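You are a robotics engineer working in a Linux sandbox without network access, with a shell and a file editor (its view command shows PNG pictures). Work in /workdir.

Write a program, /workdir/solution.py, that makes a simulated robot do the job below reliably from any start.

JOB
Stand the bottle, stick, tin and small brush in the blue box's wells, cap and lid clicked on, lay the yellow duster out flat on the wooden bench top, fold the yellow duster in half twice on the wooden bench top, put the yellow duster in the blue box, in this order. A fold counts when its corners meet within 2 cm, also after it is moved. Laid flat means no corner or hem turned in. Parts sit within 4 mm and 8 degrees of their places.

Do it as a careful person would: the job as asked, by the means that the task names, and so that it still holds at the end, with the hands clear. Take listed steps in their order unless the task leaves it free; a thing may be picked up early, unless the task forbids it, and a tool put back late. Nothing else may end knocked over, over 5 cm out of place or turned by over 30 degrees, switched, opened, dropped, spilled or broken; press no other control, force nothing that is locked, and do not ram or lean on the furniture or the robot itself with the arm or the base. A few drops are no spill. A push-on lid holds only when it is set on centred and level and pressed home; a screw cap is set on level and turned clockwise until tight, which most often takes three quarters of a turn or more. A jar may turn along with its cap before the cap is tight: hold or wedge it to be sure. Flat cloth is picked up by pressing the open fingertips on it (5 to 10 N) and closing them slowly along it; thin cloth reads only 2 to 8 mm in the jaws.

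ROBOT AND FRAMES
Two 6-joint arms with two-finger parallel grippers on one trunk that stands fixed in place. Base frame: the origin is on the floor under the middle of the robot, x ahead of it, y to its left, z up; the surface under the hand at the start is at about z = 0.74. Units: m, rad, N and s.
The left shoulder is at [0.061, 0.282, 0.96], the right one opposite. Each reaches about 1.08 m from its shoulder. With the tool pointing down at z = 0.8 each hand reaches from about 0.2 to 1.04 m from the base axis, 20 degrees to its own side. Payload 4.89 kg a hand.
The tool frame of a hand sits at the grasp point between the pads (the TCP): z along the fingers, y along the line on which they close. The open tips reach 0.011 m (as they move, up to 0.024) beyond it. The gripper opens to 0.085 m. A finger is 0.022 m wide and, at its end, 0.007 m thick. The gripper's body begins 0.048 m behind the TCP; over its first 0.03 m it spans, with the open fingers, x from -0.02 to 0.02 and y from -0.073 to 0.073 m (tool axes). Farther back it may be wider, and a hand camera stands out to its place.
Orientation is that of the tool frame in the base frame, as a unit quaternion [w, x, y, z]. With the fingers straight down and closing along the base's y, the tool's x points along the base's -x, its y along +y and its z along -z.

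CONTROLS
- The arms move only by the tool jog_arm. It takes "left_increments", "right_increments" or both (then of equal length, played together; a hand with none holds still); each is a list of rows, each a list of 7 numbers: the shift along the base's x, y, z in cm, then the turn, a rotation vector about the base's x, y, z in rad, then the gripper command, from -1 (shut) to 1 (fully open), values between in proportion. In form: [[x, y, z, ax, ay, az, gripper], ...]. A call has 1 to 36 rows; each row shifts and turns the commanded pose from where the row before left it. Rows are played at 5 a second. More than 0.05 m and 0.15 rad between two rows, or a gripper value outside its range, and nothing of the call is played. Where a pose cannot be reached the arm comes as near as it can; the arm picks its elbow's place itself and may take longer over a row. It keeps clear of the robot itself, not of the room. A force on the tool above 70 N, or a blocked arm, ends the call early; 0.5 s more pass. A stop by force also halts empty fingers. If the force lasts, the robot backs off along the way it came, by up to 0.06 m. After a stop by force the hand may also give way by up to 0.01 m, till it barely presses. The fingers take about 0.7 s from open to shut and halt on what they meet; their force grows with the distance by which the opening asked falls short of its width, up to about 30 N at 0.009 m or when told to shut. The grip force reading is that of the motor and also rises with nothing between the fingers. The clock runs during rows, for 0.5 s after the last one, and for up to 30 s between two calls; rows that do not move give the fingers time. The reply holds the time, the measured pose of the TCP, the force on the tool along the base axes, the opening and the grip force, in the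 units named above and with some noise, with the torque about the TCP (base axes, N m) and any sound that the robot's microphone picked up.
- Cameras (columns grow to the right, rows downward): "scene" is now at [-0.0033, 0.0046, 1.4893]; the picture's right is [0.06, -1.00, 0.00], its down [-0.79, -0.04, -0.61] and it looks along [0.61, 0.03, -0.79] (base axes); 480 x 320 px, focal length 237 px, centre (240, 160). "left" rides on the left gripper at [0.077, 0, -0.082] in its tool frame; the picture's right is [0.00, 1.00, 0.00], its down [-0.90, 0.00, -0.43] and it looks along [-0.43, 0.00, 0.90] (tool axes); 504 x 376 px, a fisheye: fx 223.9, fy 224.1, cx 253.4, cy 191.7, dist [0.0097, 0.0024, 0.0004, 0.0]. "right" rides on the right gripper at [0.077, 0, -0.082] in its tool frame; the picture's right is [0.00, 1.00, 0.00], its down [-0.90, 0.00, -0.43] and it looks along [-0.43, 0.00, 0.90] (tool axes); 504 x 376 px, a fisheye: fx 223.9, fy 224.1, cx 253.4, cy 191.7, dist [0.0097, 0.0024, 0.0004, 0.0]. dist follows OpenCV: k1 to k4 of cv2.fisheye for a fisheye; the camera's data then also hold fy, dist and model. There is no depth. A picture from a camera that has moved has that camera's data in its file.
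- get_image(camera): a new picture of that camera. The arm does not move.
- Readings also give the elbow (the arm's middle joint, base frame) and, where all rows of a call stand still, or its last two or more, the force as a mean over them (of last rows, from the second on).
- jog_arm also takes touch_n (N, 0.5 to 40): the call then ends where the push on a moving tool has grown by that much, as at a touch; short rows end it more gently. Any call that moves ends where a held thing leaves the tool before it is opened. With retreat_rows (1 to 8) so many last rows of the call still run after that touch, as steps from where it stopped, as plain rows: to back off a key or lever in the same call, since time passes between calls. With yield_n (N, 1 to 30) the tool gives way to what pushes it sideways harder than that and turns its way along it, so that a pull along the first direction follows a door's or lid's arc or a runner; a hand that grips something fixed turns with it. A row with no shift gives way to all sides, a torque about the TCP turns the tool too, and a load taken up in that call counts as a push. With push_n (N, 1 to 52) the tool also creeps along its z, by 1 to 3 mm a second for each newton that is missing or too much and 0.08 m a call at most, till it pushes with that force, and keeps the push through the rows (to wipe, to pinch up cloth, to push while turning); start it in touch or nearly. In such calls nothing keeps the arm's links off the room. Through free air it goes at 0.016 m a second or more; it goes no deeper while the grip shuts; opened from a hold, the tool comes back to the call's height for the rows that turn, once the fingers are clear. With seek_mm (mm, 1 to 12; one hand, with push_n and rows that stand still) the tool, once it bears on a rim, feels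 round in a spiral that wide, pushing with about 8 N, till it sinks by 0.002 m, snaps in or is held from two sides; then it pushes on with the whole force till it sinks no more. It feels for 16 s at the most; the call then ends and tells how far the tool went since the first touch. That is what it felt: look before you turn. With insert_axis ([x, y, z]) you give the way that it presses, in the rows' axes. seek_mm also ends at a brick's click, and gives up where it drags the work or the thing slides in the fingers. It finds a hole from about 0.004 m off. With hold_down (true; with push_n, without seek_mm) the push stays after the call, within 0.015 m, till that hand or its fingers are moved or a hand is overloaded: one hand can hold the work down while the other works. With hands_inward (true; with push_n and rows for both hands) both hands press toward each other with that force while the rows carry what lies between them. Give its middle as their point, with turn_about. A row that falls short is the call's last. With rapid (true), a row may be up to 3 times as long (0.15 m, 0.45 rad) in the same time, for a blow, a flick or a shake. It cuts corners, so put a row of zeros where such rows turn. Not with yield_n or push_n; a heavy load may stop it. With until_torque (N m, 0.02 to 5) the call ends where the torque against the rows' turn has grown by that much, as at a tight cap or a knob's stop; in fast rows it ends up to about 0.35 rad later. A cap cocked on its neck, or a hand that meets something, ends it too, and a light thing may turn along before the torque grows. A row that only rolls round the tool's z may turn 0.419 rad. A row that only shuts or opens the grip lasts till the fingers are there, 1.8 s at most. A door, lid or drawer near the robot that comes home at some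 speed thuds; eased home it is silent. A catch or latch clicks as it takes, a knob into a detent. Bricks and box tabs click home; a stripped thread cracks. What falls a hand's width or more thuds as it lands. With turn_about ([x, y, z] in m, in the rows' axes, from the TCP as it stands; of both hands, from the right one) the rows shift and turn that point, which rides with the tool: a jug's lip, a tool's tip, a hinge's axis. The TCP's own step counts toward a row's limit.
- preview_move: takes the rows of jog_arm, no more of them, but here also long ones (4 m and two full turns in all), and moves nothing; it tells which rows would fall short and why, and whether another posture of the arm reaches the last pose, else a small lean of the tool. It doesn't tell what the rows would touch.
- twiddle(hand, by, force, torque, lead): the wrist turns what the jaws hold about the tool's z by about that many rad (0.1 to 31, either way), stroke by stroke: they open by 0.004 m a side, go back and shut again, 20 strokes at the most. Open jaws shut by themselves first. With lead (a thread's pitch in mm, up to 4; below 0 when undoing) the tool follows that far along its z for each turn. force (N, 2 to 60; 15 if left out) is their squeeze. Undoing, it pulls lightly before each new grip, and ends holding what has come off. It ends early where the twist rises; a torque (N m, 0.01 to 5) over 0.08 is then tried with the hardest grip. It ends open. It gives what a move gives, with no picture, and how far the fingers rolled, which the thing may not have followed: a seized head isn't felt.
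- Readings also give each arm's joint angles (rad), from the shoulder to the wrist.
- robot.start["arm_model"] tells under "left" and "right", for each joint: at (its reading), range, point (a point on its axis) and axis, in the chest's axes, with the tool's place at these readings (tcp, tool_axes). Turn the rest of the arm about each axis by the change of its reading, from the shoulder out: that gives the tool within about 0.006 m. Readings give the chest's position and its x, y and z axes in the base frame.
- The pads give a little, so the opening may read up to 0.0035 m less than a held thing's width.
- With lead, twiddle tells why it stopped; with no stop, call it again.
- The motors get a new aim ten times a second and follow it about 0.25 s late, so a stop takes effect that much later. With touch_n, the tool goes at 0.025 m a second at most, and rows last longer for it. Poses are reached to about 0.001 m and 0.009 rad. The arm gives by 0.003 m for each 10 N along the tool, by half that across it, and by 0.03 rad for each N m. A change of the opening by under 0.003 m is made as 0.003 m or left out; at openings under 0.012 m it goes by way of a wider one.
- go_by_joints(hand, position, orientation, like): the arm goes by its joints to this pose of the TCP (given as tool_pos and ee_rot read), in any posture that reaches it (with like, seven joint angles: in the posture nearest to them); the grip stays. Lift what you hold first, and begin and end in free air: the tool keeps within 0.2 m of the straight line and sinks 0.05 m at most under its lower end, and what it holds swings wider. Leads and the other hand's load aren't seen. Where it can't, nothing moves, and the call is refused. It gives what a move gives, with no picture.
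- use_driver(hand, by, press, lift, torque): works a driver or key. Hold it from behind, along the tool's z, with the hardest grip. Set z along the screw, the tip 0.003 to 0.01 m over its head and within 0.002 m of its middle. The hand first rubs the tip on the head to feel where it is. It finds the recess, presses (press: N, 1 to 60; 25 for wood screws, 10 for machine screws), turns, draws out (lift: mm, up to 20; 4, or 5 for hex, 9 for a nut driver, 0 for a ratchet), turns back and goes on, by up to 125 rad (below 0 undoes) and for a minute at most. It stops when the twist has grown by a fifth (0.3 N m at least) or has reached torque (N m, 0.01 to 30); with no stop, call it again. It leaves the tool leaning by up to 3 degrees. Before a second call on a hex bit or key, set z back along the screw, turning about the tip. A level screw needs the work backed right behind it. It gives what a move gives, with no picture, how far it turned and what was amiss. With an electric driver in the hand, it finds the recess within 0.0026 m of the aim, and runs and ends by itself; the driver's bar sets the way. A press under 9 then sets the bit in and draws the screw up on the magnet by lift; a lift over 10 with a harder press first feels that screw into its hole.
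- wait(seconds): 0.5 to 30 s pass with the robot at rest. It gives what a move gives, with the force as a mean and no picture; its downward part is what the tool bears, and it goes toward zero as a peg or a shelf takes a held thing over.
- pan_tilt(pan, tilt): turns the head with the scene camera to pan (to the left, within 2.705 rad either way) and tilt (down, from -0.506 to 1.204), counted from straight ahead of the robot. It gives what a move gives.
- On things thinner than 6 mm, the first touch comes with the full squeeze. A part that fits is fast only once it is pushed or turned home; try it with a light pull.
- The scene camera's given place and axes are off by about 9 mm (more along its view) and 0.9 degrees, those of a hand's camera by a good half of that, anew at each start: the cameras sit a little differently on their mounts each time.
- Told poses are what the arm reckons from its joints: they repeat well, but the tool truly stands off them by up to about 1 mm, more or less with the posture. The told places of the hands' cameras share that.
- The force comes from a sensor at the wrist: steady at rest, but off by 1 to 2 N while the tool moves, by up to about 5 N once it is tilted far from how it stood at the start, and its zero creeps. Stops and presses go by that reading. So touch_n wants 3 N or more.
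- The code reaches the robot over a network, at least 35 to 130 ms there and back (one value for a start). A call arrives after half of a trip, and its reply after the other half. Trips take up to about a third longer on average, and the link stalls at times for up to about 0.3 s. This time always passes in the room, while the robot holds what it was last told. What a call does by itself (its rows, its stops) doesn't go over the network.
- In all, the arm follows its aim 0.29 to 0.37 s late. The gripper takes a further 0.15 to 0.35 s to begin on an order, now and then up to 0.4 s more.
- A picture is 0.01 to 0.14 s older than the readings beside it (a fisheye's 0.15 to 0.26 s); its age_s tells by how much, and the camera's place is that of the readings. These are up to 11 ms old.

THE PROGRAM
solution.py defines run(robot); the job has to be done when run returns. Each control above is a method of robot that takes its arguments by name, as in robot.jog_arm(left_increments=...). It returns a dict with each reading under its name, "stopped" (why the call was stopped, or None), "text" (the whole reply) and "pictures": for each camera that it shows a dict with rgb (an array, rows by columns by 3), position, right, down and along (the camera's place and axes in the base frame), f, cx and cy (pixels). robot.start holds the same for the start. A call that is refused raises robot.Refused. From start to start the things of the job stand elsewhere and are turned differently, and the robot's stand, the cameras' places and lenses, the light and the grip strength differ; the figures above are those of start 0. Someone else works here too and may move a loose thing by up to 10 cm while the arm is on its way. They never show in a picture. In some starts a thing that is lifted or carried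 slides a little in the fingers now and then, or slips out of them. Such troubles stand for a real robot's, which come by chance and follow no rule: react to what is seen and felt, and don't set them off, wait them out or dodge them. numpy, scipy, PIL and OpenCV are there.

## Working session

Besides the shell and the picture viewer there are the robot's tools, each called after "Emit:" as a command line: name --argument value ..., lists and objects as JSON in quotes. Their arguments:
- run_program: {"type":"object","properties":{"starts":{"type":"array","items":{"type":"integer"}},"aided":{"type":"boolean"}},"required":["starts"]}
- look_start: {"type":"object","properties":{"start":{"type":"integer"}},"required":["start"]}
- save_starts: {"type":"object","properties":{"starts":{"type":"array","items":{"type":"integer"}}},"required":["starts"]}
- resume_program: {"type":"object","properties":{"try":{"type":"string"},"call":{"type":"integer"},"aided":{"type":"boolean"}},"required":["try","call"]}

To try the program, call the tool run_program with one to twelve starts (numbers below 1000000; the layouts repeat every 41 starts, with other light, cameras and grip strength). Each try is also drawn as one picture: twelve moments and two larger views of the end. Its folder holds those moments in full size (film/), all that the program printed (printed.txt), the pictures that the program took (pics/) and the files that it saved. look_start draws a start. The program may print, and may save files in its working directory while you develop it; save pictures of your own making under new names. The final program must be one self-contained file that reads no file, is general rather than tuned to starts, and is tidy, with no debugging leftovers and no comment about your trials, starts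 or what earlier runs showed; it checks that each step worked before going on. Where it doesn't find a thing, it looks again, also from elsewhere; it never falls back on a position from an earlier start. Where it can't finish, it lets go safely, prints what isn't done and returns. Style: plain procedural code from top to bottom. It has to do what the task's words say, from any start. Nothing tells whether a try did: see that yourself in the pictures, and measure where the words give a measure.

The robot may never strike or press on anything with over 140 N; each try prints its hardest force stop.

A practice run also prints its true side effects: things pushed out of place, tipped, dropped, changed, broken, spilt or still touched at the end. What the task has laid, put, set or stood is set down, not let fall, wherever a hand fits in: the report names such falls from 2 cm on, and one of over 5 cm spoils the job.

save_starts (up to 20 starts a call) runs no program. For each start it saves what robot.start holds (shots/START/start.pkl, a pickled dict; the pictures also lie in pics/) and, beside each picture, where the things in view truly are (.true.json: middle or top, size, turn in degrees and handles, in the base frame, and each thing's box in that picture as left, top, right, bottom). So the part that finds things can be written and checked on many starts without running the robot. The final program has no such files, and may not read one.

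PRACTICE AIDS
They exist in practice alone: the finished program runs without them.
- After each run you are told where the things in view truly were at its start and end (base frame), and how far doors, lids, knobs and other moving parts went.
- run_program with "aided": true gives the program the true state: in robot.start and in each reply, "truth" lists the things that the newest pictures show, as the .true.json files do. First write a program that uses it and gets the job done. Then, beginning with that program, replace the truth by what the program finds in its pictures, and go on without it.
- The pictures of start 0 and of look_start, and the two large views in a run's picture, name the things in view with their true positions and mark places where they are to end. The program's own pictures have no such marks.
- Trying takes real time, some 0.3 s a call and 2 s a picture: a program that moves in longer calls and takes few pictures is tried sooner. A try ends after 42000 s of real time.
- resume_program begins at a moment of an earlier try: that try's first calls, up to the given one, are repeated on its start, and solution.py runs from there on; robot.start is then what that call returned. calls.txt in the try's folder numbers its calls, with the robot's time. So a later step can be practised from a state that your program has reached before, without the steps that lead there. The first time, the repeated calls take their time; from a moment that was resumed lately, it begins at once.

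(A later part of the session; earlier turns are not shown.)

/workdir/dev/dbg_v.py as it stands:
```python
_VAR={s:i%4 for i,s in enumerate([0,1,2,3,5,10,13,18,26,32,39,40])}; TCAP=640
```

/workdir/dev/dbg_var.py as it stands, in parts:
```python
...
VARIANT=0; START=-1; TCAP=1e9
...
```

Emit:
run_program --starts '[0,1,2,3,5,10,13,18,26,32,39,40]' --aided true

```text
start 0: the program ran to its end; ended at 660 s after 335 calls; force stops 0; side effects: none; picture: runs/046_start0/film.png
truly, at the start (base frame, m): cleaner bottle middle [0.538, 0.165, 0.79], turned -14.0 degrees; filler stick middle [0.855, -0.075, 0.769], turned 116.0 degrees; wax tin middle [0.64, 0.012, 0.759], turned -47.0 degrees; seam brush middle [0.957, 0.1, 0.757], turned 68.0 degrees; bottle cap middle [0.581, 0.09, 0.753], turned -45.0 degrees; tin lid middle [0.828, 0.036, 0.745], turned -30.0 degrees; yellow duster middle [0.667, 0.14, 0.759], its own corners [[0.689, 0.196, 0.75], [0.762, 0.181, 0.745], [0.595, 0.08, 0.741], [0.57, 0.142, 0.741]], 26% lying open; wooden bench top top [1.064, -0.308, 0.74], turned -45.0 degrees; blue box top [0.471, -0.047, 0.744], turned -45.0 degrees; green tray middle [0.636, -0.325, 0.752], turned -45.0 degrees; care kit box middle [0.499, -0.074, 0.756], turned -45.0 degrees
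truly, at the end (base frame, m): cleaner bottle middle [0.637, -0.1, 0.804], turned 69.0 degrees; filler stick middle [0.602, -0.135, 0.783], turned 146.0 degrees; wax tin middle [0.56, -0.174, 0.773], turned 94.0 degrees; seam brush middle [0.519, -0.218, 0.771], turned -45.0 degrees; bottle cap middle [0.637, -0.1, 0.846], turned 22.0 degrees; tin lid middle [0.56, -0.174, 0.79], turned 30.0 degrees; yellow duster middle [0.777, 0.155, 0.742], its own corners [[0.723, -0.008, 0.745], [0.726, -0.008, 0.744], [0.934, 0.222, 0.743], [0.941, 0.212, 0.741]], 52% lying open; wooden bench top top [1.064, -0.308, 0.74], turned -45.0 degrees; blue box top [0.473, -0.049, 0.744], turned -45.0 degrees; green tray middle [0.636, -0.325, 0.752], turned -45.0 degrees
cap: the duster lay on the cap
time cap

start 1: the program ran to its end; ended at 644 s after 344 calls; force stops 0; side effects: none; picture: runs/046_start1/film.png
truly, at the start (base frame, m): cleaner bottle middle [0.847, -0.181, 0.79], turned -179.0 degrees; filler stick middle [0.767, -0.067, 0.769], turned 86.0 degrees; wax tin middle [0.643, -0.044, 0.759], turned -47.0 degrees; seam brush middle [0.768, -0.149, 0.757], turned 54.0 degrees; bottle cap middle [0.836, -0.016, 0.753], turned -96.0 degrees; tin lid middle [0.72, -0.106, 0.745], turned -52.0 degrees; yellow duster middle [0.666, 0.069, 0.758], its own corners [[0.689, 0.125, 0.75], [0.762, 0.111, 0.744], [0.594, 0.008, 0.741], [0.57, 0.071, 0.741]], 25% lying open; wooden bench top top [1.064, -0.378, 0.74], turned -45.0 degrees; blue box top [0.471, -0.118, 0.744], turned -45.0 degrees; green tray middle [0.636, -0.396, 0.752], turned -45.0 degrees; care kit box middle [0.499, -0.145, 0.756], turned -45.0 degrees
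truly, at the end (base frame, m): cleaner bottle middle [0.636, -0.169, 0.804], turned -135.0 degrees; filler stick middle [0.599, -0.205, 0.783], turned 161.0 degrees; wax tin middle [0.56, -0.245, 0.773], turned 73.0 degrees; seam brush middle [0.519, -0.287, 0.772], turned -46.0 degrees; bottle cap middle [0.636, -0.169, 0.846], turned -36.0 degrees; tin lid middle [0.56, -0.245, 0.79], turned 26.0 degrees; yellow duster middle [0.686, 0.116, 0.742], its own corners [[0.62, 0.273, 0.736], [0.848, 0.058, 0.742], [0.852, 0.06, 0.741], [0.629, 0.281, 0.736]], 50% lying open; wooden bench top top [1.064, -0.378, 0.74], turned -45.0 degrees; blue box top [0.472, -0.118, 0.744], turned -45.0 degrees; green tray middle [0.636, -0.396, 0.752], turned -45.0 degrees; care kit box middle [0.499, -0.145, 0.756], turned -45.0 degrees
lid: the lid is not where it was
  [316] SHORT  left hand out of reach: row 1 (row 1: joint 3 at its end (1 is at the shoulder); short by 0.017 m and 0.0 rad) right_tool_pos: [0.7578,
time cap

start 2: the program ran to its end; ended at 648 s after 323 calls; force stops 0; side effects: none; picture: runs/046_start2/film.png
truly, at the start (base frame, m): cleaner bottle middle [0.597, 0.216, 0.79], turned -53.0 degrees; filler stick middle [0.89, 0.126, 0.769], turned -162.0 degrees; wax tin middle [0.71, 0.031, 0.759], turned -15.0 degrees; seam brush middle [0.829, -0.189, 0.757], turned 104.0 degrees; bottle cap middle [0.617, 0.126, 0.753], turned -45.0 degrees; tin lid middle [0.919, 0.04, 0.745], turned 136.0 degrees; yellow duster middle [0.703, 0.175, 0.758], its own corners [[0.724, 0.231, 0.75], [0.797, 0.217, 0.745], [0.631, 0.114, 0.741], [0.606, 0.177, 0.741]], 26% lying open; wooden bench top top [1.1, -0.272, 0.74], turned -45.0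 degrees; blue box top [0.507, -0.012, 0.744], turned -45.0 degrees; care kit box middle [0.534, -0.039, 0.756], turned -45.0 degrees; green tray middle [0.672, -0.29, 0.752], turned -45.0 degrees
truly, at the end (base frame, m): cleaner bottle middle [0.671, -0.063, 0.804], turned 11.0 degrees; filler stick middle [0.634, -0.1, 0.783], turned -101.0 degrees; wax tin middle [0.596, -0.137, 0.773], turned 60.0 degrees; seam brush middle [0.552, -0.179, 0.771], turned -44.0 degrees; bottle cap middle [0.671, -0.063, 0.846], turned 15.0 degrees; tin lid middle [0.596, -0.137, 0.79], turned -164.0 degrees; yellow duster middle [0.772, 0.228, 0.741], its own corners [[0.767, 0.447, 0.745], [0.551, 0.237, 0.741], [0.771, 0.011, 0.742], [0.982, 0.234, 0.762]], 97% lying open; wooden bench top top [1.1, -0.272, 0.74], turned -45.0 degrees; blue box top [0.507, -0.012, 0.744], turned -45.0 degrees; green tray middle [0.672, -0.29, 0.752], turned -45.0 degrees
brush: the brush is not where it was
cap: the duster lay on the cap
time cap

start 3: the program ran to its end; ended at 652 s after 313 calls; force stops 0; side effects: none; picture: runs/046_start3/film.png
truly, at the start (base frame, m): cleaner bottle middle [0.558, 0.1, 0.79], turned -55.0 degrees; filler stick middle [0.712, -0.04, 0.769], turned -98.0 degrees; wax tin middle [0.833, 0.028, 0.759], turned -64.0 degrees; seam brush middle [0.781, -0.229, 0.757], turned -124.0 degrees; bottle cap middle [0.965, 0.135, 0.753], turned 58.0 degrees; tin lid middle [0.639, 0.192, 0.745], turned 114.0 degrees; yellow duster middle [0.702, 0.104, 0.757], its own corners [[0.724, 0.16, 0.75], [0.797, 0.146, 0.744], [0.629, 0.045, 0.741], [0.605, 0.107, 0.741]], 26% lying open; wooden bench top top [1.1, -0.343, 0.74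], turned -45.0 degrees; blue box top [0.507, -0.082, 0.744], turned -45.0 degrees; green tray middle [0.672, -0.36, 0.752], turned -45.0 degrees; care kit box middle [0.534, -0.109, 0.756], turned -45.0 degrees
truly, at the end (base frame, m): cleaner bottle middle [0.674, -0.134, 0.804], turned 5.0 degrees; filler stick middle [0.638, -0.169, 0.783], turned -22.0 degrees; wax tin middle [0.597, -0.209, 0.773], turned 19.0 degrees; seam brush middle [0.556, -0.251, 0.771], turned 135.0 degrees; bottle cap middle [0.674, -0.134, 0.846], turned 119.0 degrees; tin lid middle [0.597, -0.209, 0.79], turned 175.0 degrees; yellow duster middle [0.76, 0.111, 0.742], its own corners [[0.914, 0.043, 0.742], [0.713, 0.274, 0.741], [0.726, 0.278, 0.741], [0.917, 0.032, 0.741]], 50% lying open; wooden bench top top [1.1, -0.343, 0.74], turned -45.0 degrees; blue box top [0.509, -0.083, 0.744], turned -45.0 degrees; green tray middle [0.672, -0.36, 0.752], turned -45.0 degrees
  [204] STOP stopped in row 6 (right hand): the held thing left the tool; the commanded pose is now the
duster: it slipped out of the fingers
  [300] SHORT  left hand out of reach: row 5 (row 5: joint 3 at its end (1 is at the shoulder); short by 0.013 m and 0.0 rad) right_tool_pos: [0.7736,
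  [301] SHORT  left hand out of reach: row 2 (row 2: joint 3 at its end (1 is at the shoulder); short by 0.009 m and 0.0 rad) right_tool_pos: [0.7738,
time cap

start 5: the program ran to its end; ended at 648 s after 325 calls; force stops 0; side effects: none; picture: runs/046_start5/film.png
truly, at the start (base frame, m): cleaner bottle middle [0.88, 0.007, 0.79], turned -112.0 degrees; filler stick middle [0.581, 0.223, 0.769], turned 16.0 degrees; wax tin middle [0.64, 0.021, 0.759], turned -37.0 degrees; seam brush middle [0.816, 0.138, 0.757], turned 113.0 degrees; bottle cap middle [0.761, -0.177, 0.753], turned -145.0 degrees; tin lid middle [0.819, -0.069, 0.745], turned -42.0 degrees; yellow duster middle [0.666, 0.14, 0.758], its own corners [[0.689, 0.196, 0.75], [0.762, 0.182, 0.744], [0.594, 0.081, 0.741], [0.569, 0.142, 0.741]], 26% lying open; wooden bench top top [1.064, -0.307, 0.74], turned -45.0 degrees; blue box top [0.471, -0.047, 0.744], turned -45.0 degrees; green tray middle [0.636, -0.325, 0.752], turned -45.0 degrees; care kit box middle [0.499, -0.074, 0.756], turned -45.0 degrees
truly, at the end (base frame, m): cleaner bottle middle [0.637, -0.097, 0.804], turned -52.0 degrees; filler stick middle [0.601, -0.134, 0.783], turned 61.0 degrees; wax tin middle [0.56, -0.172, 0.773], turned 105.0 degrees; seam brush middle [0.519, -0.216, 0.771], turned 135.0 degrees; bottle cap middle [0.637, -0.097, 0.846], turned -120.0 degrees; tin lid middle [0.56, -0.172, 0.79], turned 33.0 degrees; yellow duster middle [0.77, 0.157, 0.743], its own corners [[0.932, 0.211, 0.741], [0.716, -0.011, 0.741], [0.722, 0.003, 0.749], [0.927, 0.225, 0.744]], 50% lying open; wooden bench top top [1.064, -0.307, 0.74], turned -45.0 degrees; blue box top [0.473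, -0.047, 0.744], turned -45.0 degrees; green tray middle [0.636, -0.325, 0.752], turned -45.0 degrees
duster: the duster did not open out
  [221] SHORT  left hand out of reach: row 6 (row 6: the arm would meet the other arm; short by 0.016 m and 0.035 rad) right_tool_pos: [0.5357, 0.2555
  [222] SHORT  left hand out of reach: row 2 (row 2: the arm would meet the other arm; short by 0.045 m and 0.087 rad) right_tool_pos: [0.536, 0.2552,
  [223] SHORT right hand out of reach: row 1 (row 1: the arm would meet the other arm; short by 0.028 m and 0.0 rad) right joints allow a turn about t
duster: the hands did not get where they should
  [226] SHORT right hand out of reach: row 1 (row 1: the arm would meet the other arm; short by 0.024 m and 0.0 rad) right joints allow a turn about t
time cap

start 10: the program ran to its end; ended at 644 s after 308 calls; force stops 0; side effects: duster is still touched; picture: runs/046_start10/film.png
truly, at the start (base frame, m): cleaner bottle middle [0.548, 0.176, 0.79], turned -42.0 degrees; filler stick middle [0.755, -0.18, 0.769], turned -65.0 degrees; wax tin middle [0.709, 0.051, 0.759], turned -56.0 degrees; seam brush middle [1.03, 0.12, 0.757], turned -90.0 degrees; bottle cap middle [0.687, 0.3, 0.753], turned -42.0 degrees; tin lid middle [0.859, -0.028, 0.745], turned 31.0 degrees; yellow duster middle [0.702, 0.175, 0.757], its own corners [[0.724, 0.231, 0.75], [0.797, 0.217, 0.744], [0.629, 0.116, 0.741], [0.605, 0.178, 0.741]], 26% lying open; wooden bench top top [1.1, -0.272, 0.74], turned -45.0 degrees; blue box top [0.507, -0.012, 0.744], turned -45.0 degrees; care kit box middle [0.534, -0.039, 0.756], turned -45.0 degrees; green tray middle [0.672, -0.29, 0.752], turned -45.0 degrees
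truly, at the end (base frame, m): cleaner bottle middle [0.676, -0.059, 0.804], turned 18.0 degrees; filler stick middle [0.64, -0.096, 0.783], turned -35.0 degrees; wax tin middle [0.6, -0.134, 0.773], turned 68.0 degrees; seam brush middle [0.561, -0.178, 0.771], turned -44.0 degrees; bottle cap middle [0.676, -0.059, 0.846], turned 60.0 degrees; tin lid middle [0.6, -0.134, 0.79], turned 60.0 degrees; yellow duster middle [0.735, 0.274, 0.743], its own corners [[0.556, 0.273, 0.773], [0.715, 0.078, 0.761], [0.952, 0.275, 0.743], [0.717, 0.46, 0.713]], 80% lying open; wooden bench top top [1.1, -0.272, 0.74], turned -45.0 degrees; blue box top [0.511, -0.011, 0.744], turned -44.0 degrees; care kit box middle [0.539, -0.038, 0.756], turned -44.0 degrees
duster: the fingers did not catch the duster
time cap

start 13: the program ran to its end; ended at 522 s after 279 calls; force stops 0; side effects: none; picture: runs/046_start13/film.png
truly, at the start (base frame, m): cleaner bottle middle [0.48, 0.116, 0.79], turned -97.0 degrees; filler stick middle [0.649, -0.08, 0.769], turned 32.0 degrees; wax tin middle [0.769, 0.101, 0.759], turned 51.0 degrees; seam brush middle [0.683, -0.026, 0.757], turned 1.0 degrees; bottle cap middle [0.552, 0.162, 0.753], turned -112.0 degrees; tin lid middle [0.771, -0.266, 0.745], turned -127.0 degrees; yellow duster middle [0.631, 0.104, 0.757], its own corners [[0.654, 0.16, 0.75], [0.726, 0.146, 0.744], [0.559, 0.045, 0.741], [0.534, 0.107, 0.741]], 26% lying open; wooden bench top top [1.029, -0.343, 0.74], turned -45.0 degrees; blue box top [0.436, -0.082, 0.744], turned -45.0 degrees; green tray middle [0.601, -0.361, 0.752], turned -45.0 degrees; care kit box middle [0.463, -0.11, 0.756], turned -45.0 degrees
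truly, at the end (base frame, m): cleaner bottle middle [0.601, -0.134, 0.804], turned -36.0 degrees; filler stick middle [0.563, -0.17, 0.783], turned 168.0 degrees; wax tin middle [0.526, -0.207, 0.773], turned 111.0 degrees; seam brush middle [0.483, -0.251, 0.771], turned -45.0 degrees; bottle cap middle [0.601, -0.134, 0.846], turned -22.0 degrees; tin lid middle [0.526, -0.207, 0.79], turned -82.0 degrees; yellow duster middle [0.675, 0.183, 0.739], its own corners [[0.678, -0.03, 0.741], [0.892, 0.181, 0.751], [0.681, 0.396, 0.717], [0.468, 0.168, 0.709]], 92% lying open; wooden bench top top [1.029, -0.343, 0.74], turned -45.0 degrees; blue box top [0.436, -0.082, 0.744], turned -45.0 degrees; green tray middle [0.601, -0.361, 0.752], turned -45.0 degrees
  [132] STOP stopped in row 11 (left hand): it sank and bears again, or is held from two sides; the com
  [262] STOP stopped in row 7 (left hand): the arm was blocked (arm near the other arm); the commanded 
duster: stopped in row 7 (left hand): the arm was blocked (arm near the other arm); the commanded pose is now the measured one
  [277] STOP stopped in row 7 (left hand): the arm was blocked (arm near the other arm); the commanded 
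duster: stopped in row 7 (left hand): the arm was blocked (arm near the other arm); the commanded pose is now the measured one
Not done: the duster is not folded and in the box

start 18: the program ran to its end; ended at 642 s after 311 calls; force stops 0; side effects: none; picture: runs/046_start18/film.png
truly, at the start (base frame, m): cleaner bottle middle [0.601, 0.134, 0.79], turned -35.0 degrees; filler stick middle [0.926, -0.094, 0.769], turned -58.0 degrees; wax tin middle [0.827, -0.173, 0.759], turned 163.0 degrees; seam brush middle [0.911, 0.081, 0.757], turned 27.0 degrees; bottle cap middle [0.652, 0.091, 0.753], turned -45.0 degrees; tin lid middle [0.74, 0.013, 0.745], turned -54.0 degrees; yellow duster middle [0.738, 0.14, 0.758], its own corners [[0.76, 0.196, 0.75], [0.832, 0.182, 0.745], [0.666, 0.078, 0.741], [0.641, 0.142, 0.741]], 26% lying open; wooden bench top top [1.135, -0.307, 0.74], turned -45.0 degrees; blue box top [0.542, -0.047, 0.744], turned -45.0 degrees; green tray middle [0.707, -0.325, 0.752], turned -45.0 degrees; care kit box middle [0.569, -0.074, 0.756], turned -45.0 degrees
truly, at the end (base frame, m): cleaner bottle middle [0.707, -0.098, 0.804], turned 49.0 degrees; filler stick middle [0.671, -0.134, 0.783], turned -28.0 degrees; wax tin middle [0.632, -0.173, 0.773], turned -167.0 degrees; seam brush middle [0.589, -0.216, 0.771], turned -45.0 degrees; bottle cap middle [0.707, -0.098, 0.846], turned 16.0 degrees; tin lid middle [0.632, -0.173, 0.79], turned 61.0 degrees; yellow duster middle [0.836, 0.167, 0.744], its own corners [[0.815, 0.006, 0.741], [1.011, 0.19, 0.751], [0.853, 0.374, 0.741], [0.631, 0.158, 0.741]], 75% lying open; wooden bench top top [1.135, -0.307, 0.74], turned -45.0 degrees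; blue box top [0.542, -0.047, 0.744], turned -45.0 degrees; green tray middle [0.707, -0.325, 0.752], turned -45.0 degrees
cap: the duster lay on the cap
time cap

start 26: the program ran to its end; ended at 649 s after 339 calls; force stops 0; side effects: none; picture: runs/046_start26/film.png
truly, at the start (base frame, m): cleaner bottle middle [0.577, 0.207, 0.79], turned -41.0 degrees; filler stick middle [0.796, -0.139, 0.769], turned -92.0 degrees; wax tin middle [0.616, -0.016, 0.759], turned -47.0 degrees; seam brush middle [0.671, -0.185, 0.757], turned 140.0 degrees; bottle cap middle [1.032, 0.063, 0.753], turned 94.0 degrees; tin lid middle [0.743, -0.008, 0.745], turned 13.0 degrees; yellow duster middle [0.631, 0.104, 0.757], its own corners [[0.654, 0.16, 0.75], [0.726, 0.146, 0.744], [0.559, 0.045, 0.741], [0.534, 0.107, 0.741]], 26% lying open; wooden bench top top [1.029, -0.343, 0.74], turned -45.0 degrees; blue box top [0.436, -0.082, 0.744], turned -45.0 degrees; care kit box middle [0.463, -0.11, 0.756], turned -45.0 degrees; green tray middle [0.601, -0.361, 0.752], turned -45.0 degrees
truly, at the end (base frame, m): cleaner bottle middle [0.602, -0.136, 0.804], turned 19.0 degrees; filler stick middle [0.564, -0.172, 0.783], turned -61.0 degrees; wax tin middle [0.524, -0.211, 0.773], turned 96.0 degrees; seam brush middle [0.485, -0.254, 0.772], turned -44.0 degrees; bottle cap middle [0.602, -0.136, 0.846], turned 154.0 degrees; tin lid middle [0.524, -0.211, 0.79], turned 74.0 degrees; yellow duster middle [0.707, 0.09, 0.745], its own corners [[0.807, 0.094, 0.743], [0.802, 0.072, 0.744], [0.808, 0.097, 0.747], [0.819, 0.09, 0.741]], 25% lying open; wooden bench top top [1.029, -0.343, 0.74], turned -45.0 degrees; blue box top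 [0.437, -0.085, 0.744], turned -45.0 degrees; green tray middle [0.601, -0.361, 0.752], turned -45.0 degrees; care kit box middle [0.464, -0.112, 0.756], turned -45.0 degrees
time cap

start 32: the program ran to its end; ended at 655 s after 322 calls; force stops 0; side effects: none; picture: runs/046_start32/film.png
truly, at the start (base frame, m): cleaner bottle middle [0.528, 0.125, 0.79], turned 125.0 degrees; filler stick middle [0.809, -0.014, 0.769], turned 104.0 degrees; wax tin middle [0.919, 0.035, 0.759], turned 154.0 degrees; seam brush middle [0.729, -0.137, 0.757], turned -137.0 degrees; bottle cap middle [0.589, 0.051, 0.753], turned -44.0 degrees; tin lid middle [0.663, 0.006, 0.745], turned -35.0 degrees; yellow duster middle [0.666, 0.14, 0.758], its own corners [[0.689, 0.196, 0.75], [0.762, 0.181, 0.744], [0.595, 0.082, 0.741], [0.569, 0.142, 0.741]], 26% lying open; wooden bench top top [1.064, -0.307, 0.74], turned -45.0 degrees; blue box top [0.471, -0.047, 0.744], turned -45.0 degrees; green tray middle [0.636, -0.325, 0.752], turned -45.0 degrees; care kit box middle [0.499, -0.074, 0.756], turned -45.0 degrees
truly, at the end (base frame, m): cleaner bottle middle [0.637, -0.098, 0.804], turned -175.0 degrees; filler stick middle [0.6, -0.134, 0.783], turned 164.0 degrees; wax tin middle [0.562, -0.172, 0.773], turned -146.0 degrees; seam brush middle [0.518, -0.216, 0.771], turned 135.0 degrees; bottle cap middle [0.637, -0.098, 0.846], turned 1.0 degrees; tin lid middle [0.562, -0.172, 0.79], turned 40.0 degrees; yellow duster middle [0.788, 0.205, 0.748], its own corners [[0.919, 0.304, 0.75], [0.937, 0.194, 0.742], [0.688, 0.306, 0.741], [0.734, 0.064, 0.746]], 50% lying open; wooden bench top top [1.064, -0.307, 0.74], turned -45.0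 degrees; blue box top [0.471, -0.047, 0.744], turned -45.0 degrees; green tray middle [0.636, -0.325, 0.752], turned -45.0 degrees
cap: the duster lay on the cap
  [166] STOP stopped in row 11 (left hand): it sank and bears again, or is held from two sides; the com
  [314] STOP stopped in row 5 (right hand): the held thing left the tool; the commanded pose is now the
duster: it slipped out of the fingers
time cap

start 39: the program ran to its end; ended at 673 s after 335 calls; force stops 0; side effects: duster is still touched; picture: runs/046_start39/film.png
truly, at the start (base frame, m): cleaner bottle middle [0.828, -0.15, 0.79], turned -136.0 degrees; filler stick middle [0.918, -0.148, 0.769], turned 134.0 degrees; wax tin middle [0.727, -0.044, 0.759], turned -52.0 degrees; seam brush middle [0.983, -0.078, 0.757], turned -44.0 degrees; bottle cap middle [0.654, 0.14, 0.753], turned 6.0 degrees; tin lid middle [0.864, -0.076, 0.745], turned 19.0 degrees; yellow duster middle [0.737, 0.069, 0.758], its own corners [[0.76, 0.125, 0.75], [0.832, 0.111, 0.744], [0.665, 0.01, 0.741], [0.64, 0.072, 0.741]], 26% lying open; wooden bench top top [1.135, -0.378, 0.74], turned -45.0 degrees; blue box top [0.542, -0.118, 0.744], turned -45.0 degrees; green tray middle [0.707, -0.396, 0.752], turned -45.0 degrees; care kit box middle [0.569, -0.145, 0.756], turned -45.0 degrees
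truly, at the end (base frame, m): cleaner bottle middle [0.708, -0.172, 0.804], turned -106.0 degrees; filler stick middle [0.672, -0.206, 0.783], turned 164.0 degrees; wax tin middle [0.631, -0.245, 0.773], turned 98.0 degrees; seam brush middle [0.591, -0.287, 0.771], turned -45.0 degrees; bottle cap middle [0.708, -0.172, 0.846], turned 66.0 degrees; tin lid middle [0.631, -0.245, 0.79], turned 50.0 degrees; yellow duster middle [0.727, 0.194, 0.742], its own corners [[0.817, 0.33, 0.742], [0.575, 0.146, 0.755], [0.701, -0.007, 0.741], [0.934, 0.201, 0.744]], 72% lying open; wooden bench top top [1.135, -0.378, 0.74], turned -45.0 degrees; blue box top [0.544, -0.12, 0.744], turned -45.0 degrees; care kit box middle [0.571, -0.147, 0.756], turned -45.0 degrees
  [136] STOP stopped in row 10 (left hand): it sank and bears again, or is held from two sides; the com
duster: the jaws did not catch the duster's edge
time cap

start 40: the program ran to its end; ended at 442 s after 242 calls; force stops 0; side effects: none; picture: runs/046_start40/film.png
truly, at the start (base frame, m): cleaner bottle middle [0.808, -0.133, 0.79], turned -158.0 degrees; filler stick middle [0.742, -0.217, 0.769], turned -78.0 degrees; wax tin middle [0.806, 0.092, 0.759], turned -58.0 degrees; seam brush middle [0.83, -0.036, 0.757], turned 27.0 degrees; bottle cap middle [0.684, 0.048, 0.753], turned -80.0 degrees; tin lid middle [0.73, -0.003, 0.745], turned -42.0 degrees; yellow duster middle [0.702, 0.174, 0.757], its own corners [[0.724, 0.231, 0.75], [0.797, 0.217, 0.744], [0.629, 0.116, 0.741], [0.605, 0.178, 0.741]], 27% lying open; wooden bench top top [1.1, -0.272, 0.74], turned -45.0 degrees; blue box top [0.507, -0.012, 0.744], turned -45.0 degrees; care kit box middle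 [0.534, -0.039, 0.756], turned -45.0 degrees; green tray middle [0.672, -0.29, 0.752], turned -45.0 degrees
truly, at the end (base frame, m): cleaner bottle middle [0.673, -0.064, 0.804], turned -128.0 degrees; filler stick middle [0.637, -0.1, 0.783], turned -33.0 degrees; wax tin middle [0.597, -0.138, 0.773], turned 24.0 degrees; seam brush middle [0.554, -0.182, 0.771], turned -45.0 degrees; bottle cap middle [0.673, -0.064, 0.846], turned 40.0 degrees; tin lid middle [0.597, -0.138, 0.79], turned 4.0 degrees; yellow duster middle [0.789, 0.18, 0.749], its own corners [[0.732, 0.195, 0.741], [0.874, 0.057, 0.757], [0.617, 0.139, 0.741], [0.92, 0.171, 0.752]], 42% lying open; wooden bench top top [1.1, -0.272, 0.74], turned -45.0 degrees; blue box top [0.508, -0.013, 0.744], turned -45.0 degrees; green tray middle [0.672, -0.29, 0.752], turned -45.0 degrees
  [206] STOP stopped in row 18 (left hand): the held thing left the tool; the commanded pose is now the
duster: it slipped out of the fingers
duster: the fingers did not catch the duster
Not done: the duster is not folded and in the box
```

```bash
cd /workdir/runs; for s in 0 1 2 3 5 10 13 18 26 32 39 40; do echo "== $(head -1 046_start$s/say.txt)"; grep -E "open|pinch|duster:" 046_start$s/say.txt | awk '{ if ($4=="pinch") printf "P%s%.1f ", substr($5,1,1), $NF*1000; else if ($4=="see_duster") printf "%s=%d ", substr($3,1,length($3)-1), $NF*100; else if ($4=="lift_and_stretch") printf "S%s ", $5; else if ($1=="duster:") printf "!! "; else printf "%s(%s) ", $4, substr($3,1,length($3)-1)} END {print ""}'; done
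```

```text
== start 0 variant 0
Pl2.4 p34=24 Pl3.6 p35=37 Pl1.6 p36=50 Pr0.8 S0.363 p38=61 Pr5.6 S0.254 p40=80 p41=92 Pl2.0 Pr2.7 S0.257 p43=83 p44=97 p45=99 clamp_edge(p47) pre-release_edge(p49) p50=52 
== start 1 variant 1
p34=27 Pl5.3 p35=31 Pl1.6 p36=47 Pr1.6 S0.373 p38=48 Pr2.1 S0.248 p40=65 p41=78 Pl2.1 Pr2.1 S0.254 p43=86 p44=97 p45=97 clamp_edge(p47) pre-release_edge(p49) p50=52 p51=50 p52=50 p53=50 
== start 2 variant 2
Pl4.0 p39=23 Pl2.9 p40=38 Pl1.6 p41=45 Pr0.0 Pr2.4 S0.366 p43=56 Pr1.9 S0.251 p45=89 Pl4.0 Pr2.4 S0.263 p47=87 p48=97 
== start 3 variant 3
p28=26 Pl7.2 p29=41 Pl2.3 p30=51 Pr1.5 !! p31=33 Pl3.0 p32=42 Pr1.9 S0.356 p34=48 Pr2.3 S0.239 p36=56 Pl1.9 Pr5.3 S0.239 p38=75 p39=95 p40=97 clamp_edge(p42) pre-release_edge(p44) p45=51 p46=50 
== start 5 variant 0
p28=26 Pl7.6 p29=47 Pr1.1 S0.345 p31=44 Pr4.0 S0.195 p33=41 !! !! p34=38 Pl4.0 p35=39 Pl1.4 p36=48 Pr1.1 S0.370 p38=56 Pr2.2 S0.253 p40=84 p41=97 p42=98 p43=95 clamp_edge(p45) pre-release_edge(p47) p48=50 
== start 10 variant 1
p28=26 Pl3.2 p29=43 Pr0.0 Pr0.0 !! p30=32 Pl3.2 p31=43 Pl1.6 p32=43 Pl1.6 p33=40 Pl1.6 p34=46 Pr0.0 Pr1.6 S0.365 p36=59 Pr2.3 S0.224 p38=80 
== start 13 variant 2
p28=26 Pl5.3 p29=49 Pr1.8 S0.356 p31=54 Pr2.1 S0.228 p33=80 Pl2.1 Pr2.1 S0.242 p35=86 p36=98 p37=97 !! p38=97 p39=92 !! 
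== start 18 variant 3
Pl5.6 p34=25 Pl3.2 p35=32 Pl2.4 p36=39 Pl1.5 p37=35 Pl2.0 p38=37 Pl2.0 p39=44 Pr0.0 Pr1.3 S0.369 p41=52 Pr2.0 S0.231 p43=75 
== start 26 variant 0
p28=27 Pl11.2 p29=31 Pl4.7 p30=42 Pl2.1 p31=43 Pr2.1 S0.354 p33=56 Pr2.1 S0.249 p35=84 p36=96 p37=98 clamp_edge(p39) pre-release_edge(p41) p42=49 p43=51 p44=51 p45=51 p46=50 clamp_edge(p48) pre-release_edge(p50) p51=25 
== start 32 variant 1
Pl1.6 p34=23 Pl4.8 p35=35 Pl8.7 p36=37 Pr2.1 S0.329 p38=56 Pr2.1 S0.228 p40=66 p41=86 Pl2.1 Pr2.1 S0.250 p43=81 p44=97 Pl2.1 Pr5.3 !! p45=50 
== start 39 variant 2
p27=27 Pl2.8 p28=32 Pl1.6 p29=51 Pr1.6 S0.348 p31=63 Pr2.4 S0.250 p33=90 Pl2.0 Pr2.0 S0.262 p35=87 p36=98 p37=93 !! p38=92 Pl2.0 Pr2.0 S0.270 p40=67 p41=85 Pl2.0 Pr2.8 S0.267 p43=72 
== start 40 variant 3
p28=27 Pl2.9 p29=51 Pl0.8 !! p30=28 Pl10.8 p31=57 Pr0.0 Pr0.0 !! 
```

```bash
cd /workdir/dev
rm -f /tmp/m.png; python3 show.py -n 6 -s 260 046s0:44,45,50 046s1:44,50,53 046s3:39,40,45 046s5:41,43,48 046s26:36,42,51 046s32:44 046s2:48 046s39:37
```

```text
(no output)
```

View /tmp/m.png

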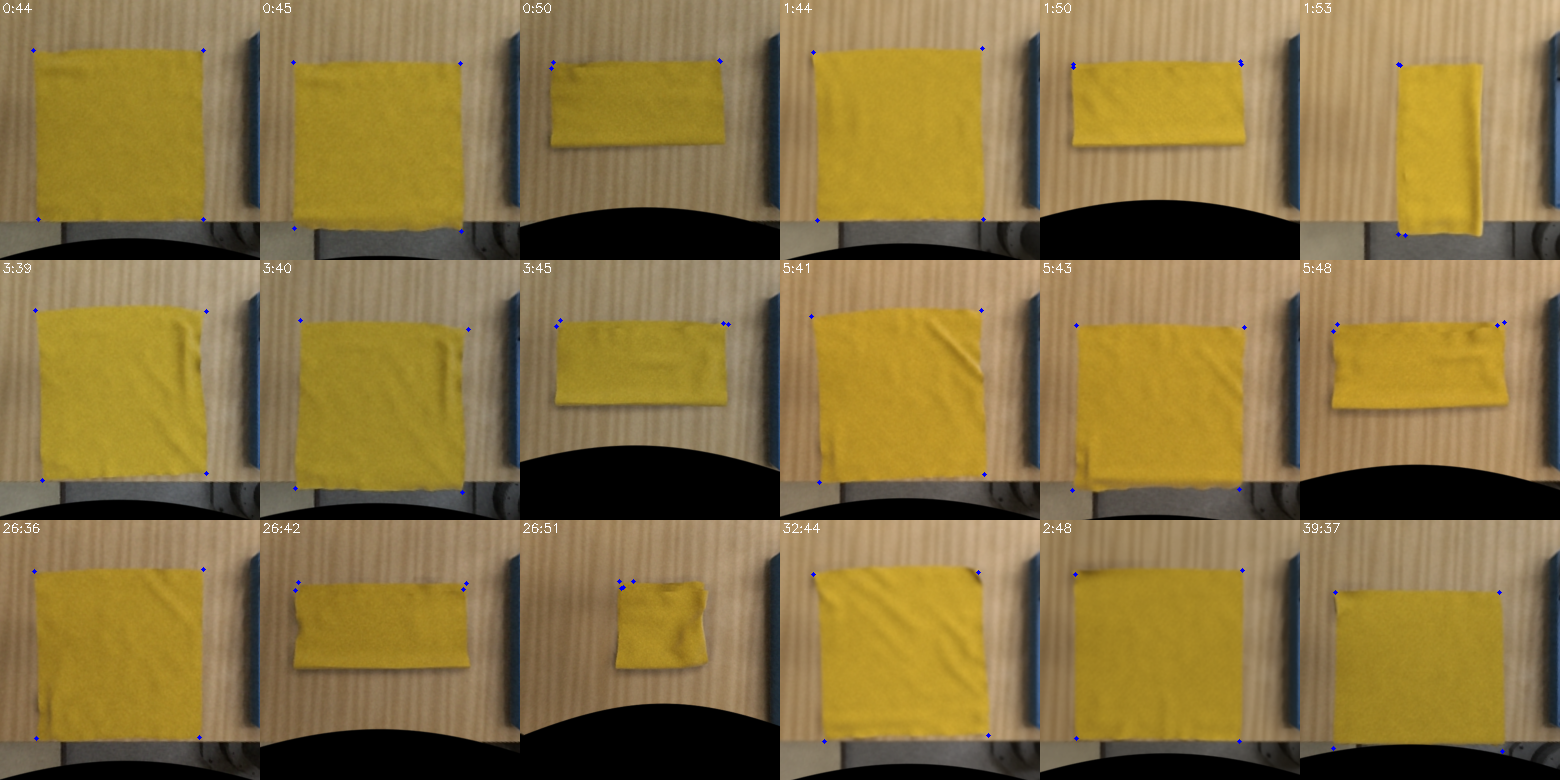

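```bash
cd /workdir/runs; sed -n '/p36\]/,$p' 046_start26/say.txt | cut -c1-175
```

```text
[262 516s p36] see_duster  8 372 1 | 6 672 1 | 314 676 1 | 318 365 1 open 0.96
[262 516s p36] shape_of sides 314 305 yaw 0.5 gap 7 near 4 670, 9 372, far 312 671, 316 371,
[270 530s p37] see_duster  -10 368 -12 | -14 675 -6 | 294 670 1 | 293 362 1 open 0.98
[270 530s p37] shape_of sides 305 308 yaw -0.2 gap 12 near -11 671, 0 364, far 288 667, 289 366,
[280 543s p39] clamp_edge [1.15, 0.85] tips -3 643 2 op 1.6 F [-1, 2, -2] / -4 396 2 op 1.6 F [-2, 0, 1] -9 371 12 | -17 675 6 | 294 669 1 | 289 359 1 open 0.97
[283 548s p41] pre-release_edge tips 264 641 14 op 1.6 F [-1, 1, 0] / 267 392 13 op 1.6 F [0, 1, 0] 267 368 28 | 268 673 27 | 294 669 1 | 293 359 1 open 0.49
[290 562s p42] see_duster  282 364 7 | 280 674 3 | 294 669 1 | 293 359 1 open 0.49
[290 562s p42] shape_of sides 157 316 yaw 0.3 gap 9 near 135 674, 137 358, far 287 667, 289 363,
[298 579s p43] see_duster  346 528 6 | 53 570 2 | 55 586 1 | 357 534 1 open 0.51
[298 579s p43] shape_of sides 310 158 yaw -9.1 gap 9 near 52 583, 23 431, far 350 533, 329 384,
[306 592s p44] see_duster  292 541 6 | -15 545 0 | -9 564 -3 | 303 548 1 open 0.51
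[306 592s p44] shape_of sides 315 157 yaw -2.3 gap 8 near -11 560, -22 407, far 295 548, 292 396,
[314 605s p45] see_duster  286 544 6 | -25 542 -5 | -11 564 -11 | 298 551 1 open 0.51
[314 605s p45] shape_of sides 314 157 yaw -1.3 gap 14 near -9 558, -26 405, far 289 552, 287 400,
[322 618s p46] see_duster  282 547 6 | -27 537 -10 | -14 561 -13 | 294 555 1 open 0.5
[322 618s p46] shape_of sides 312 158 yaw -0.3 gap 14 near -11 554, -24 401, far 285 555, 286 403,
[329 630s p48] clamp_edge [1.15, 1.0] tips -2 535 5 op 2.1 F [4, 6, 7] / -0 431 6 op 2.3 F [-4, -8, 8] 282 547 6 | -27 536 17 | -17 559 14 | 294 555 1 open 0.5
[332 635s p50] pre-release_edge tips 261 528 16 op 2.3 F [-1, 1, 2] / 253 429 15 op 2.1 F [-1, 2, 2] 285 550 5 | 262 529 42 | 262 552 35 | 296 555 1 open 0.25
[339 649s p51] see_duster  285 550 3 | 297 531 4 | 284 553 7 | 296 555 1 open 0.25
time cap
```

```bash
cd /workdir/runs; for s in 0 1 3 5; do echo "== $s"; grep -B2 -A20 -m1 "clamp_edge" 046_start$s/say.txt | cut -c1-175 | sed 's/^\[[0-9]* [0-9]*s //'; done; echo == 39;  grep -B4 -A2 "jaws did not" 046_start39/say.txt | cut -c1-170; echo == 13; sed -n '/p37\]/,$p' 046_start13/say.txt | cut -c1-150
```

```text
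== 0
p45] see_duster  292 369 5 | -17 367 -2 | -11 676 -10 | 294 678 1 open 0.99
p45] shape_of sides 308 310 yaw 0.3 gap 11 near -3 671, -10 368, far 292 675, 291 371,
p47] clamp_edge [1.15, 1.0] tips -3 643 2 op 1.6 F [0, 0, 1] / -3 395 4 op 2.0 F [0, 0, 1] 292 369 4 | -18 368 14 | -14 674 0 | 294 678 1 open 0.99
p49] pre-release_edge tips 270 649 14 op 1.6 F [0, 0, 1] / 269 398 12 op 1.6 F [-1, 1, 0] 296 369 6 | 272 371 31 | 272 680 24 | 295 679 1 open 0.51
p50] see_duster  296 369 5 | 298 371 4 | 283 681 3 | 295 679 1 open 0.52
time cap
== 1
p45] see_duster  -17 677 -5 | -15 365 2 | 297 369 1 | 292 676 9 open 0.97
p45] shape_of sides 308 307 yaw 0.6 gap 6 near -13 671, -11 365, far 292 675, 293 373,
p47] clamp_edge [1.15, 1.0] tips -3 646 3 op 1.6 F [2, 1, 1] / -3 396 3 op 1.6 F [1, 0, 0] -17 675 4 | -13 366 12 | 297 369 1 | 292 676 9 open 0.97
p49] pre-release_edge tips 270 649 13 op 1.6 F [0, 0, -1] / 272 398 13 op 1.6 F [0, 0, 1] 268 678 27 | 277 370 26 | 297 369 1 | 292 676 9 open 0.51
  [316] SHORT  left hand out of reach: row 1 (row 1: joint 3 at its end (1 is at the shoulder); short by 0.017 m and 0.0 rad) right_tool_pos: [0.7578,
p50] see_duster  285 678 10 | 291 369 1 | 297 369 1 | 292 678 7 open 0.52
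p50] shape_of sides 155 316 yaw 0.7 gap 8 near 140 678, 143 364, far 291 678, 292 371,
p51] see_duster  46 568 4 | 351 533 2 | 353 537 1 | 47 578 4 open 0.5
p51] shape_of sides 312 155 yaw -7.5 gap 7 near 46 575, 24 425, far 348 533, 332 386,
p52] see_duster  -20 548 1 | 294 552 2 | 297 555 1 | -18 559 2 open 0.5
p52] shape_of sides 315 154 yaw -0.6 gap 6 near -16 556, -18 408, far 293 553, 295 404,
p53] see_duster  -25 546 -4 | 289 555 2 | 290 559 1 | -24 558 -4 open 0.5
time cap
== 3
p40] see_duster  -19 366 -6 | -12 675 2 | 298 666 1 | 282 355 1 open 0.97
p40] shape_of sides 309 305 yaw -0.7 gap 11 near -12 672, -10 368, far 293 662, 282 364,
p42] clamp_edge [1.15, 1.0] tips -2 639 2 op 1.5 F [2, 0, 5] / -3 391 3 op 1.9 F [2, -2, 2] -17 367 13 | -12 675 9 | 298 666 1 | 282 355 1 open 0.96
p44] pre-release_edge tips 271 636 13 op 1.5 F [0, 0, 0] / 262 389 13 op 1.5 F [0, 0, 0] 263 365 32 | 276 671 25 | 298 666 1 | 290 355 1 open 0.51
  [300] SHORT  left hand out of reach: row 5 (row 5: joint 3 at its end (1 is at the shoulder); short by 0.013 m and 0.0 rad) right_tool_pos: [0.7736,
  [301] SHORT  left hand out of reach: row 2 (row 2: joint 3 at its end (1 is at the shoulder); short by 0.009 m and 0.0 rad) right_tool_pos: [0.7738,
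p45] see_duster  292 365 5 | 288 672 1 | 298 666 1 | 290 355 1 open 0.51
p45] shape_of sides 155 313 yaw -0.2 gap 9 near 143 673, 142 360, far 293 664, 291 363,
p46] see_duster  346 538 2 | 40 561 1 | 47 573 1 | 356 533 1 open 0.5
time cap
== 5
p43] see_duster  290 672 1 | 286 362 1 | -14 372 -18 | -15 680 -9 open 0.95
p43] shape_of sides 297 307 yaw -0.6 gap 10 near -5 676, -2 370, far 286 668, 282 367,
p45] clamp_edge [1.15, 1.0] tips -3 645 3 op 1.4 F [6, -4, 3] / -3 393 4 op 1.4 F [3, 0, 3] 290 672 1 | 286 362 1 | -19 375 15 | -18 678 8 open 0.96
p47] pre-release_edge tips 261 642 13 op 1.4 F [0, 0, 1] / 258 394 12 op 1.4 F [0, 0, 2] 291 671 1 | 295 362 1 | 259 375 32 | 263 675 30 open 0.5
p48] see_duster  291 671 1 | 295 362 1 | 289 376 9 | 277 678 4 open 0.5
time cap
== 39
[266 518s p36] see_duster  1 671 1 | 5 365 10 | 317 370 1 | 312 678 14 open 0.98
[266 518s p36] shape_of sides 297 310 yaw 0.6 gap 15 near 20 672, 23 363, far 317 676, 315 371,
[274 532s p37] see_duster  -12 677 -29 | -18 367 -27 | 277 371 1 | 276 674 13 open 0.93
[274 532s p37] shape_of sides 282 311 yaw -0.1 gap 10 near -2 674, -1 365, far 279 674, 275 373,
duster: the jaws did not catch the duster's edge
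[287 564s p38] see_duster  -13 677 -29 | -16 368 -27 | 277 371 1 | 276 674 13 open 0.92
[287 564s p38] shape_of sides 256 310 yaw -0.3 gap 12 near 23 678, 22 362, far 279 674, 274 372,
== 13
[255 476s p37] see_duster  294 373 1 | 294 675 11 | -16 675 -7 | -14 363 -10 open 0.97
[255 476s p37] shape_of sides 306 309 yaw 0.5 gap 10 near -13 672, -8 367, far 291 676, 288 375,
  [262] STOP stopped in row 7 (left hand): the arm was blocked (arm near the other arm); the commanded 
duster: stopped in row 7 (left hand): the arm was blocked (arm near the other arm); the commanded pose is now the measured one
[266 493s p38] see_duster  294 373 1 | 294 675 11 | -16 675 -7 | -14 363 -10 open 0.97
[266 493s p38] shape_of sides 305 309 yaw 0.7 gap 10 near -10 672, -5 367, far 293 676, 290 375,
[274 506s p39] see_duster  281 372 1 | 284 672 11 | -17 675 -23 | -7 363 -31 open 0.92
[274 506s p39] shape_of sides 285 309 yaw 0.1 gap 10 near -3 674, 0 365, far 281 673, 275 372,
  [277] STOP stopped in row 7 (left hand): the arm was blocked (arm near the other arm); the commanded 
duster: stopped in row 7 (left hand): the arm was blocked (arm near the other arm); the commanded pose is now the measured one
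Not done: the duster is not folded and in the box
```

```bash
cd /workdir/runs; sed -n 254,263p 046_start13/calls.txt | tr '\n' ';'; echo; sed -n 269,278p 046_start26/calls.txt | tr '\n' ';'; echo; grep -h "clamp_edge" 046_start*/say.txt | cut -c1-110; cd ../dev; rm -f /tmp/m.png; python3 show.py -n 8 -s 200 046s10:29,30,31,32,33,34,36,38 046s40:29,30,31,31r 046s2:40,41,43,45 046s18:35,36,37,38,39,41,43 046s3:29
```

```text
254 475.8 s jog_arm;255 475.9 s get_image;256 480.8 s jog_arm;257 480.9 s preview_move;258 481.0 s preview_move;259 481.1 s preview_move;260 481.2 s preview_move;261 481.3 s preview_move;262 483.1 s jog_arm;263 487.7 s jog_arm;
269 529.5 s jog_arm;270 529.5 s get_image;271 533.6 s jog_arm;272 533.7 s preview_move;273 533.7 s preview_move;274 533.8 s preview_move;275 533.8 s preview_move;276 537.4 s jog_arm;277 540.6 s jog_arm;278 543.1 s jog_arm;
[325 641s p47] clamp_edge [1.15, 1.0] tips -3 643 2 op 1.6 F [0, 0, 1] / -3 395 4 op 2.0 F [0, 0, 1] 292 369 4
[310 582s p47] clamp_edge [1.15, 1.0] tips -3 646 3 op 1.6 F [2, 1, 1] / -3 396 3 op 1.6 F [1, 0, 0] -17 675 4
[280 543s p39] clamp_edge [1.15, 0.85] tips -3 643 2 op 1.6 F [-1, 2, -2] / -4 396 2 op 1.6 F [-2, 0, 1] -9 37
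[329 630s p48] clamp_edge [1.15, 1.0] tips -2 535 5 op 2.1 F [4, 6, 7] / -0 431 6 op 2.3 F [-4, -8, 8] 282 547
[295 616s p42] clamp_edge [1.15, 1.0] tips -2 639 2 op 1.5 F [2, 0, 5] / -3 391 3 op 1.9 F [2, -2, 2] -17 367 
[315 628s p45] clamp_edge [1.15, 1.0] tips -3 645 3 op 1.4 F [6, -4, 3] / -3 393 4 op 1.4 F [3, 0, 3] 290 672 
```

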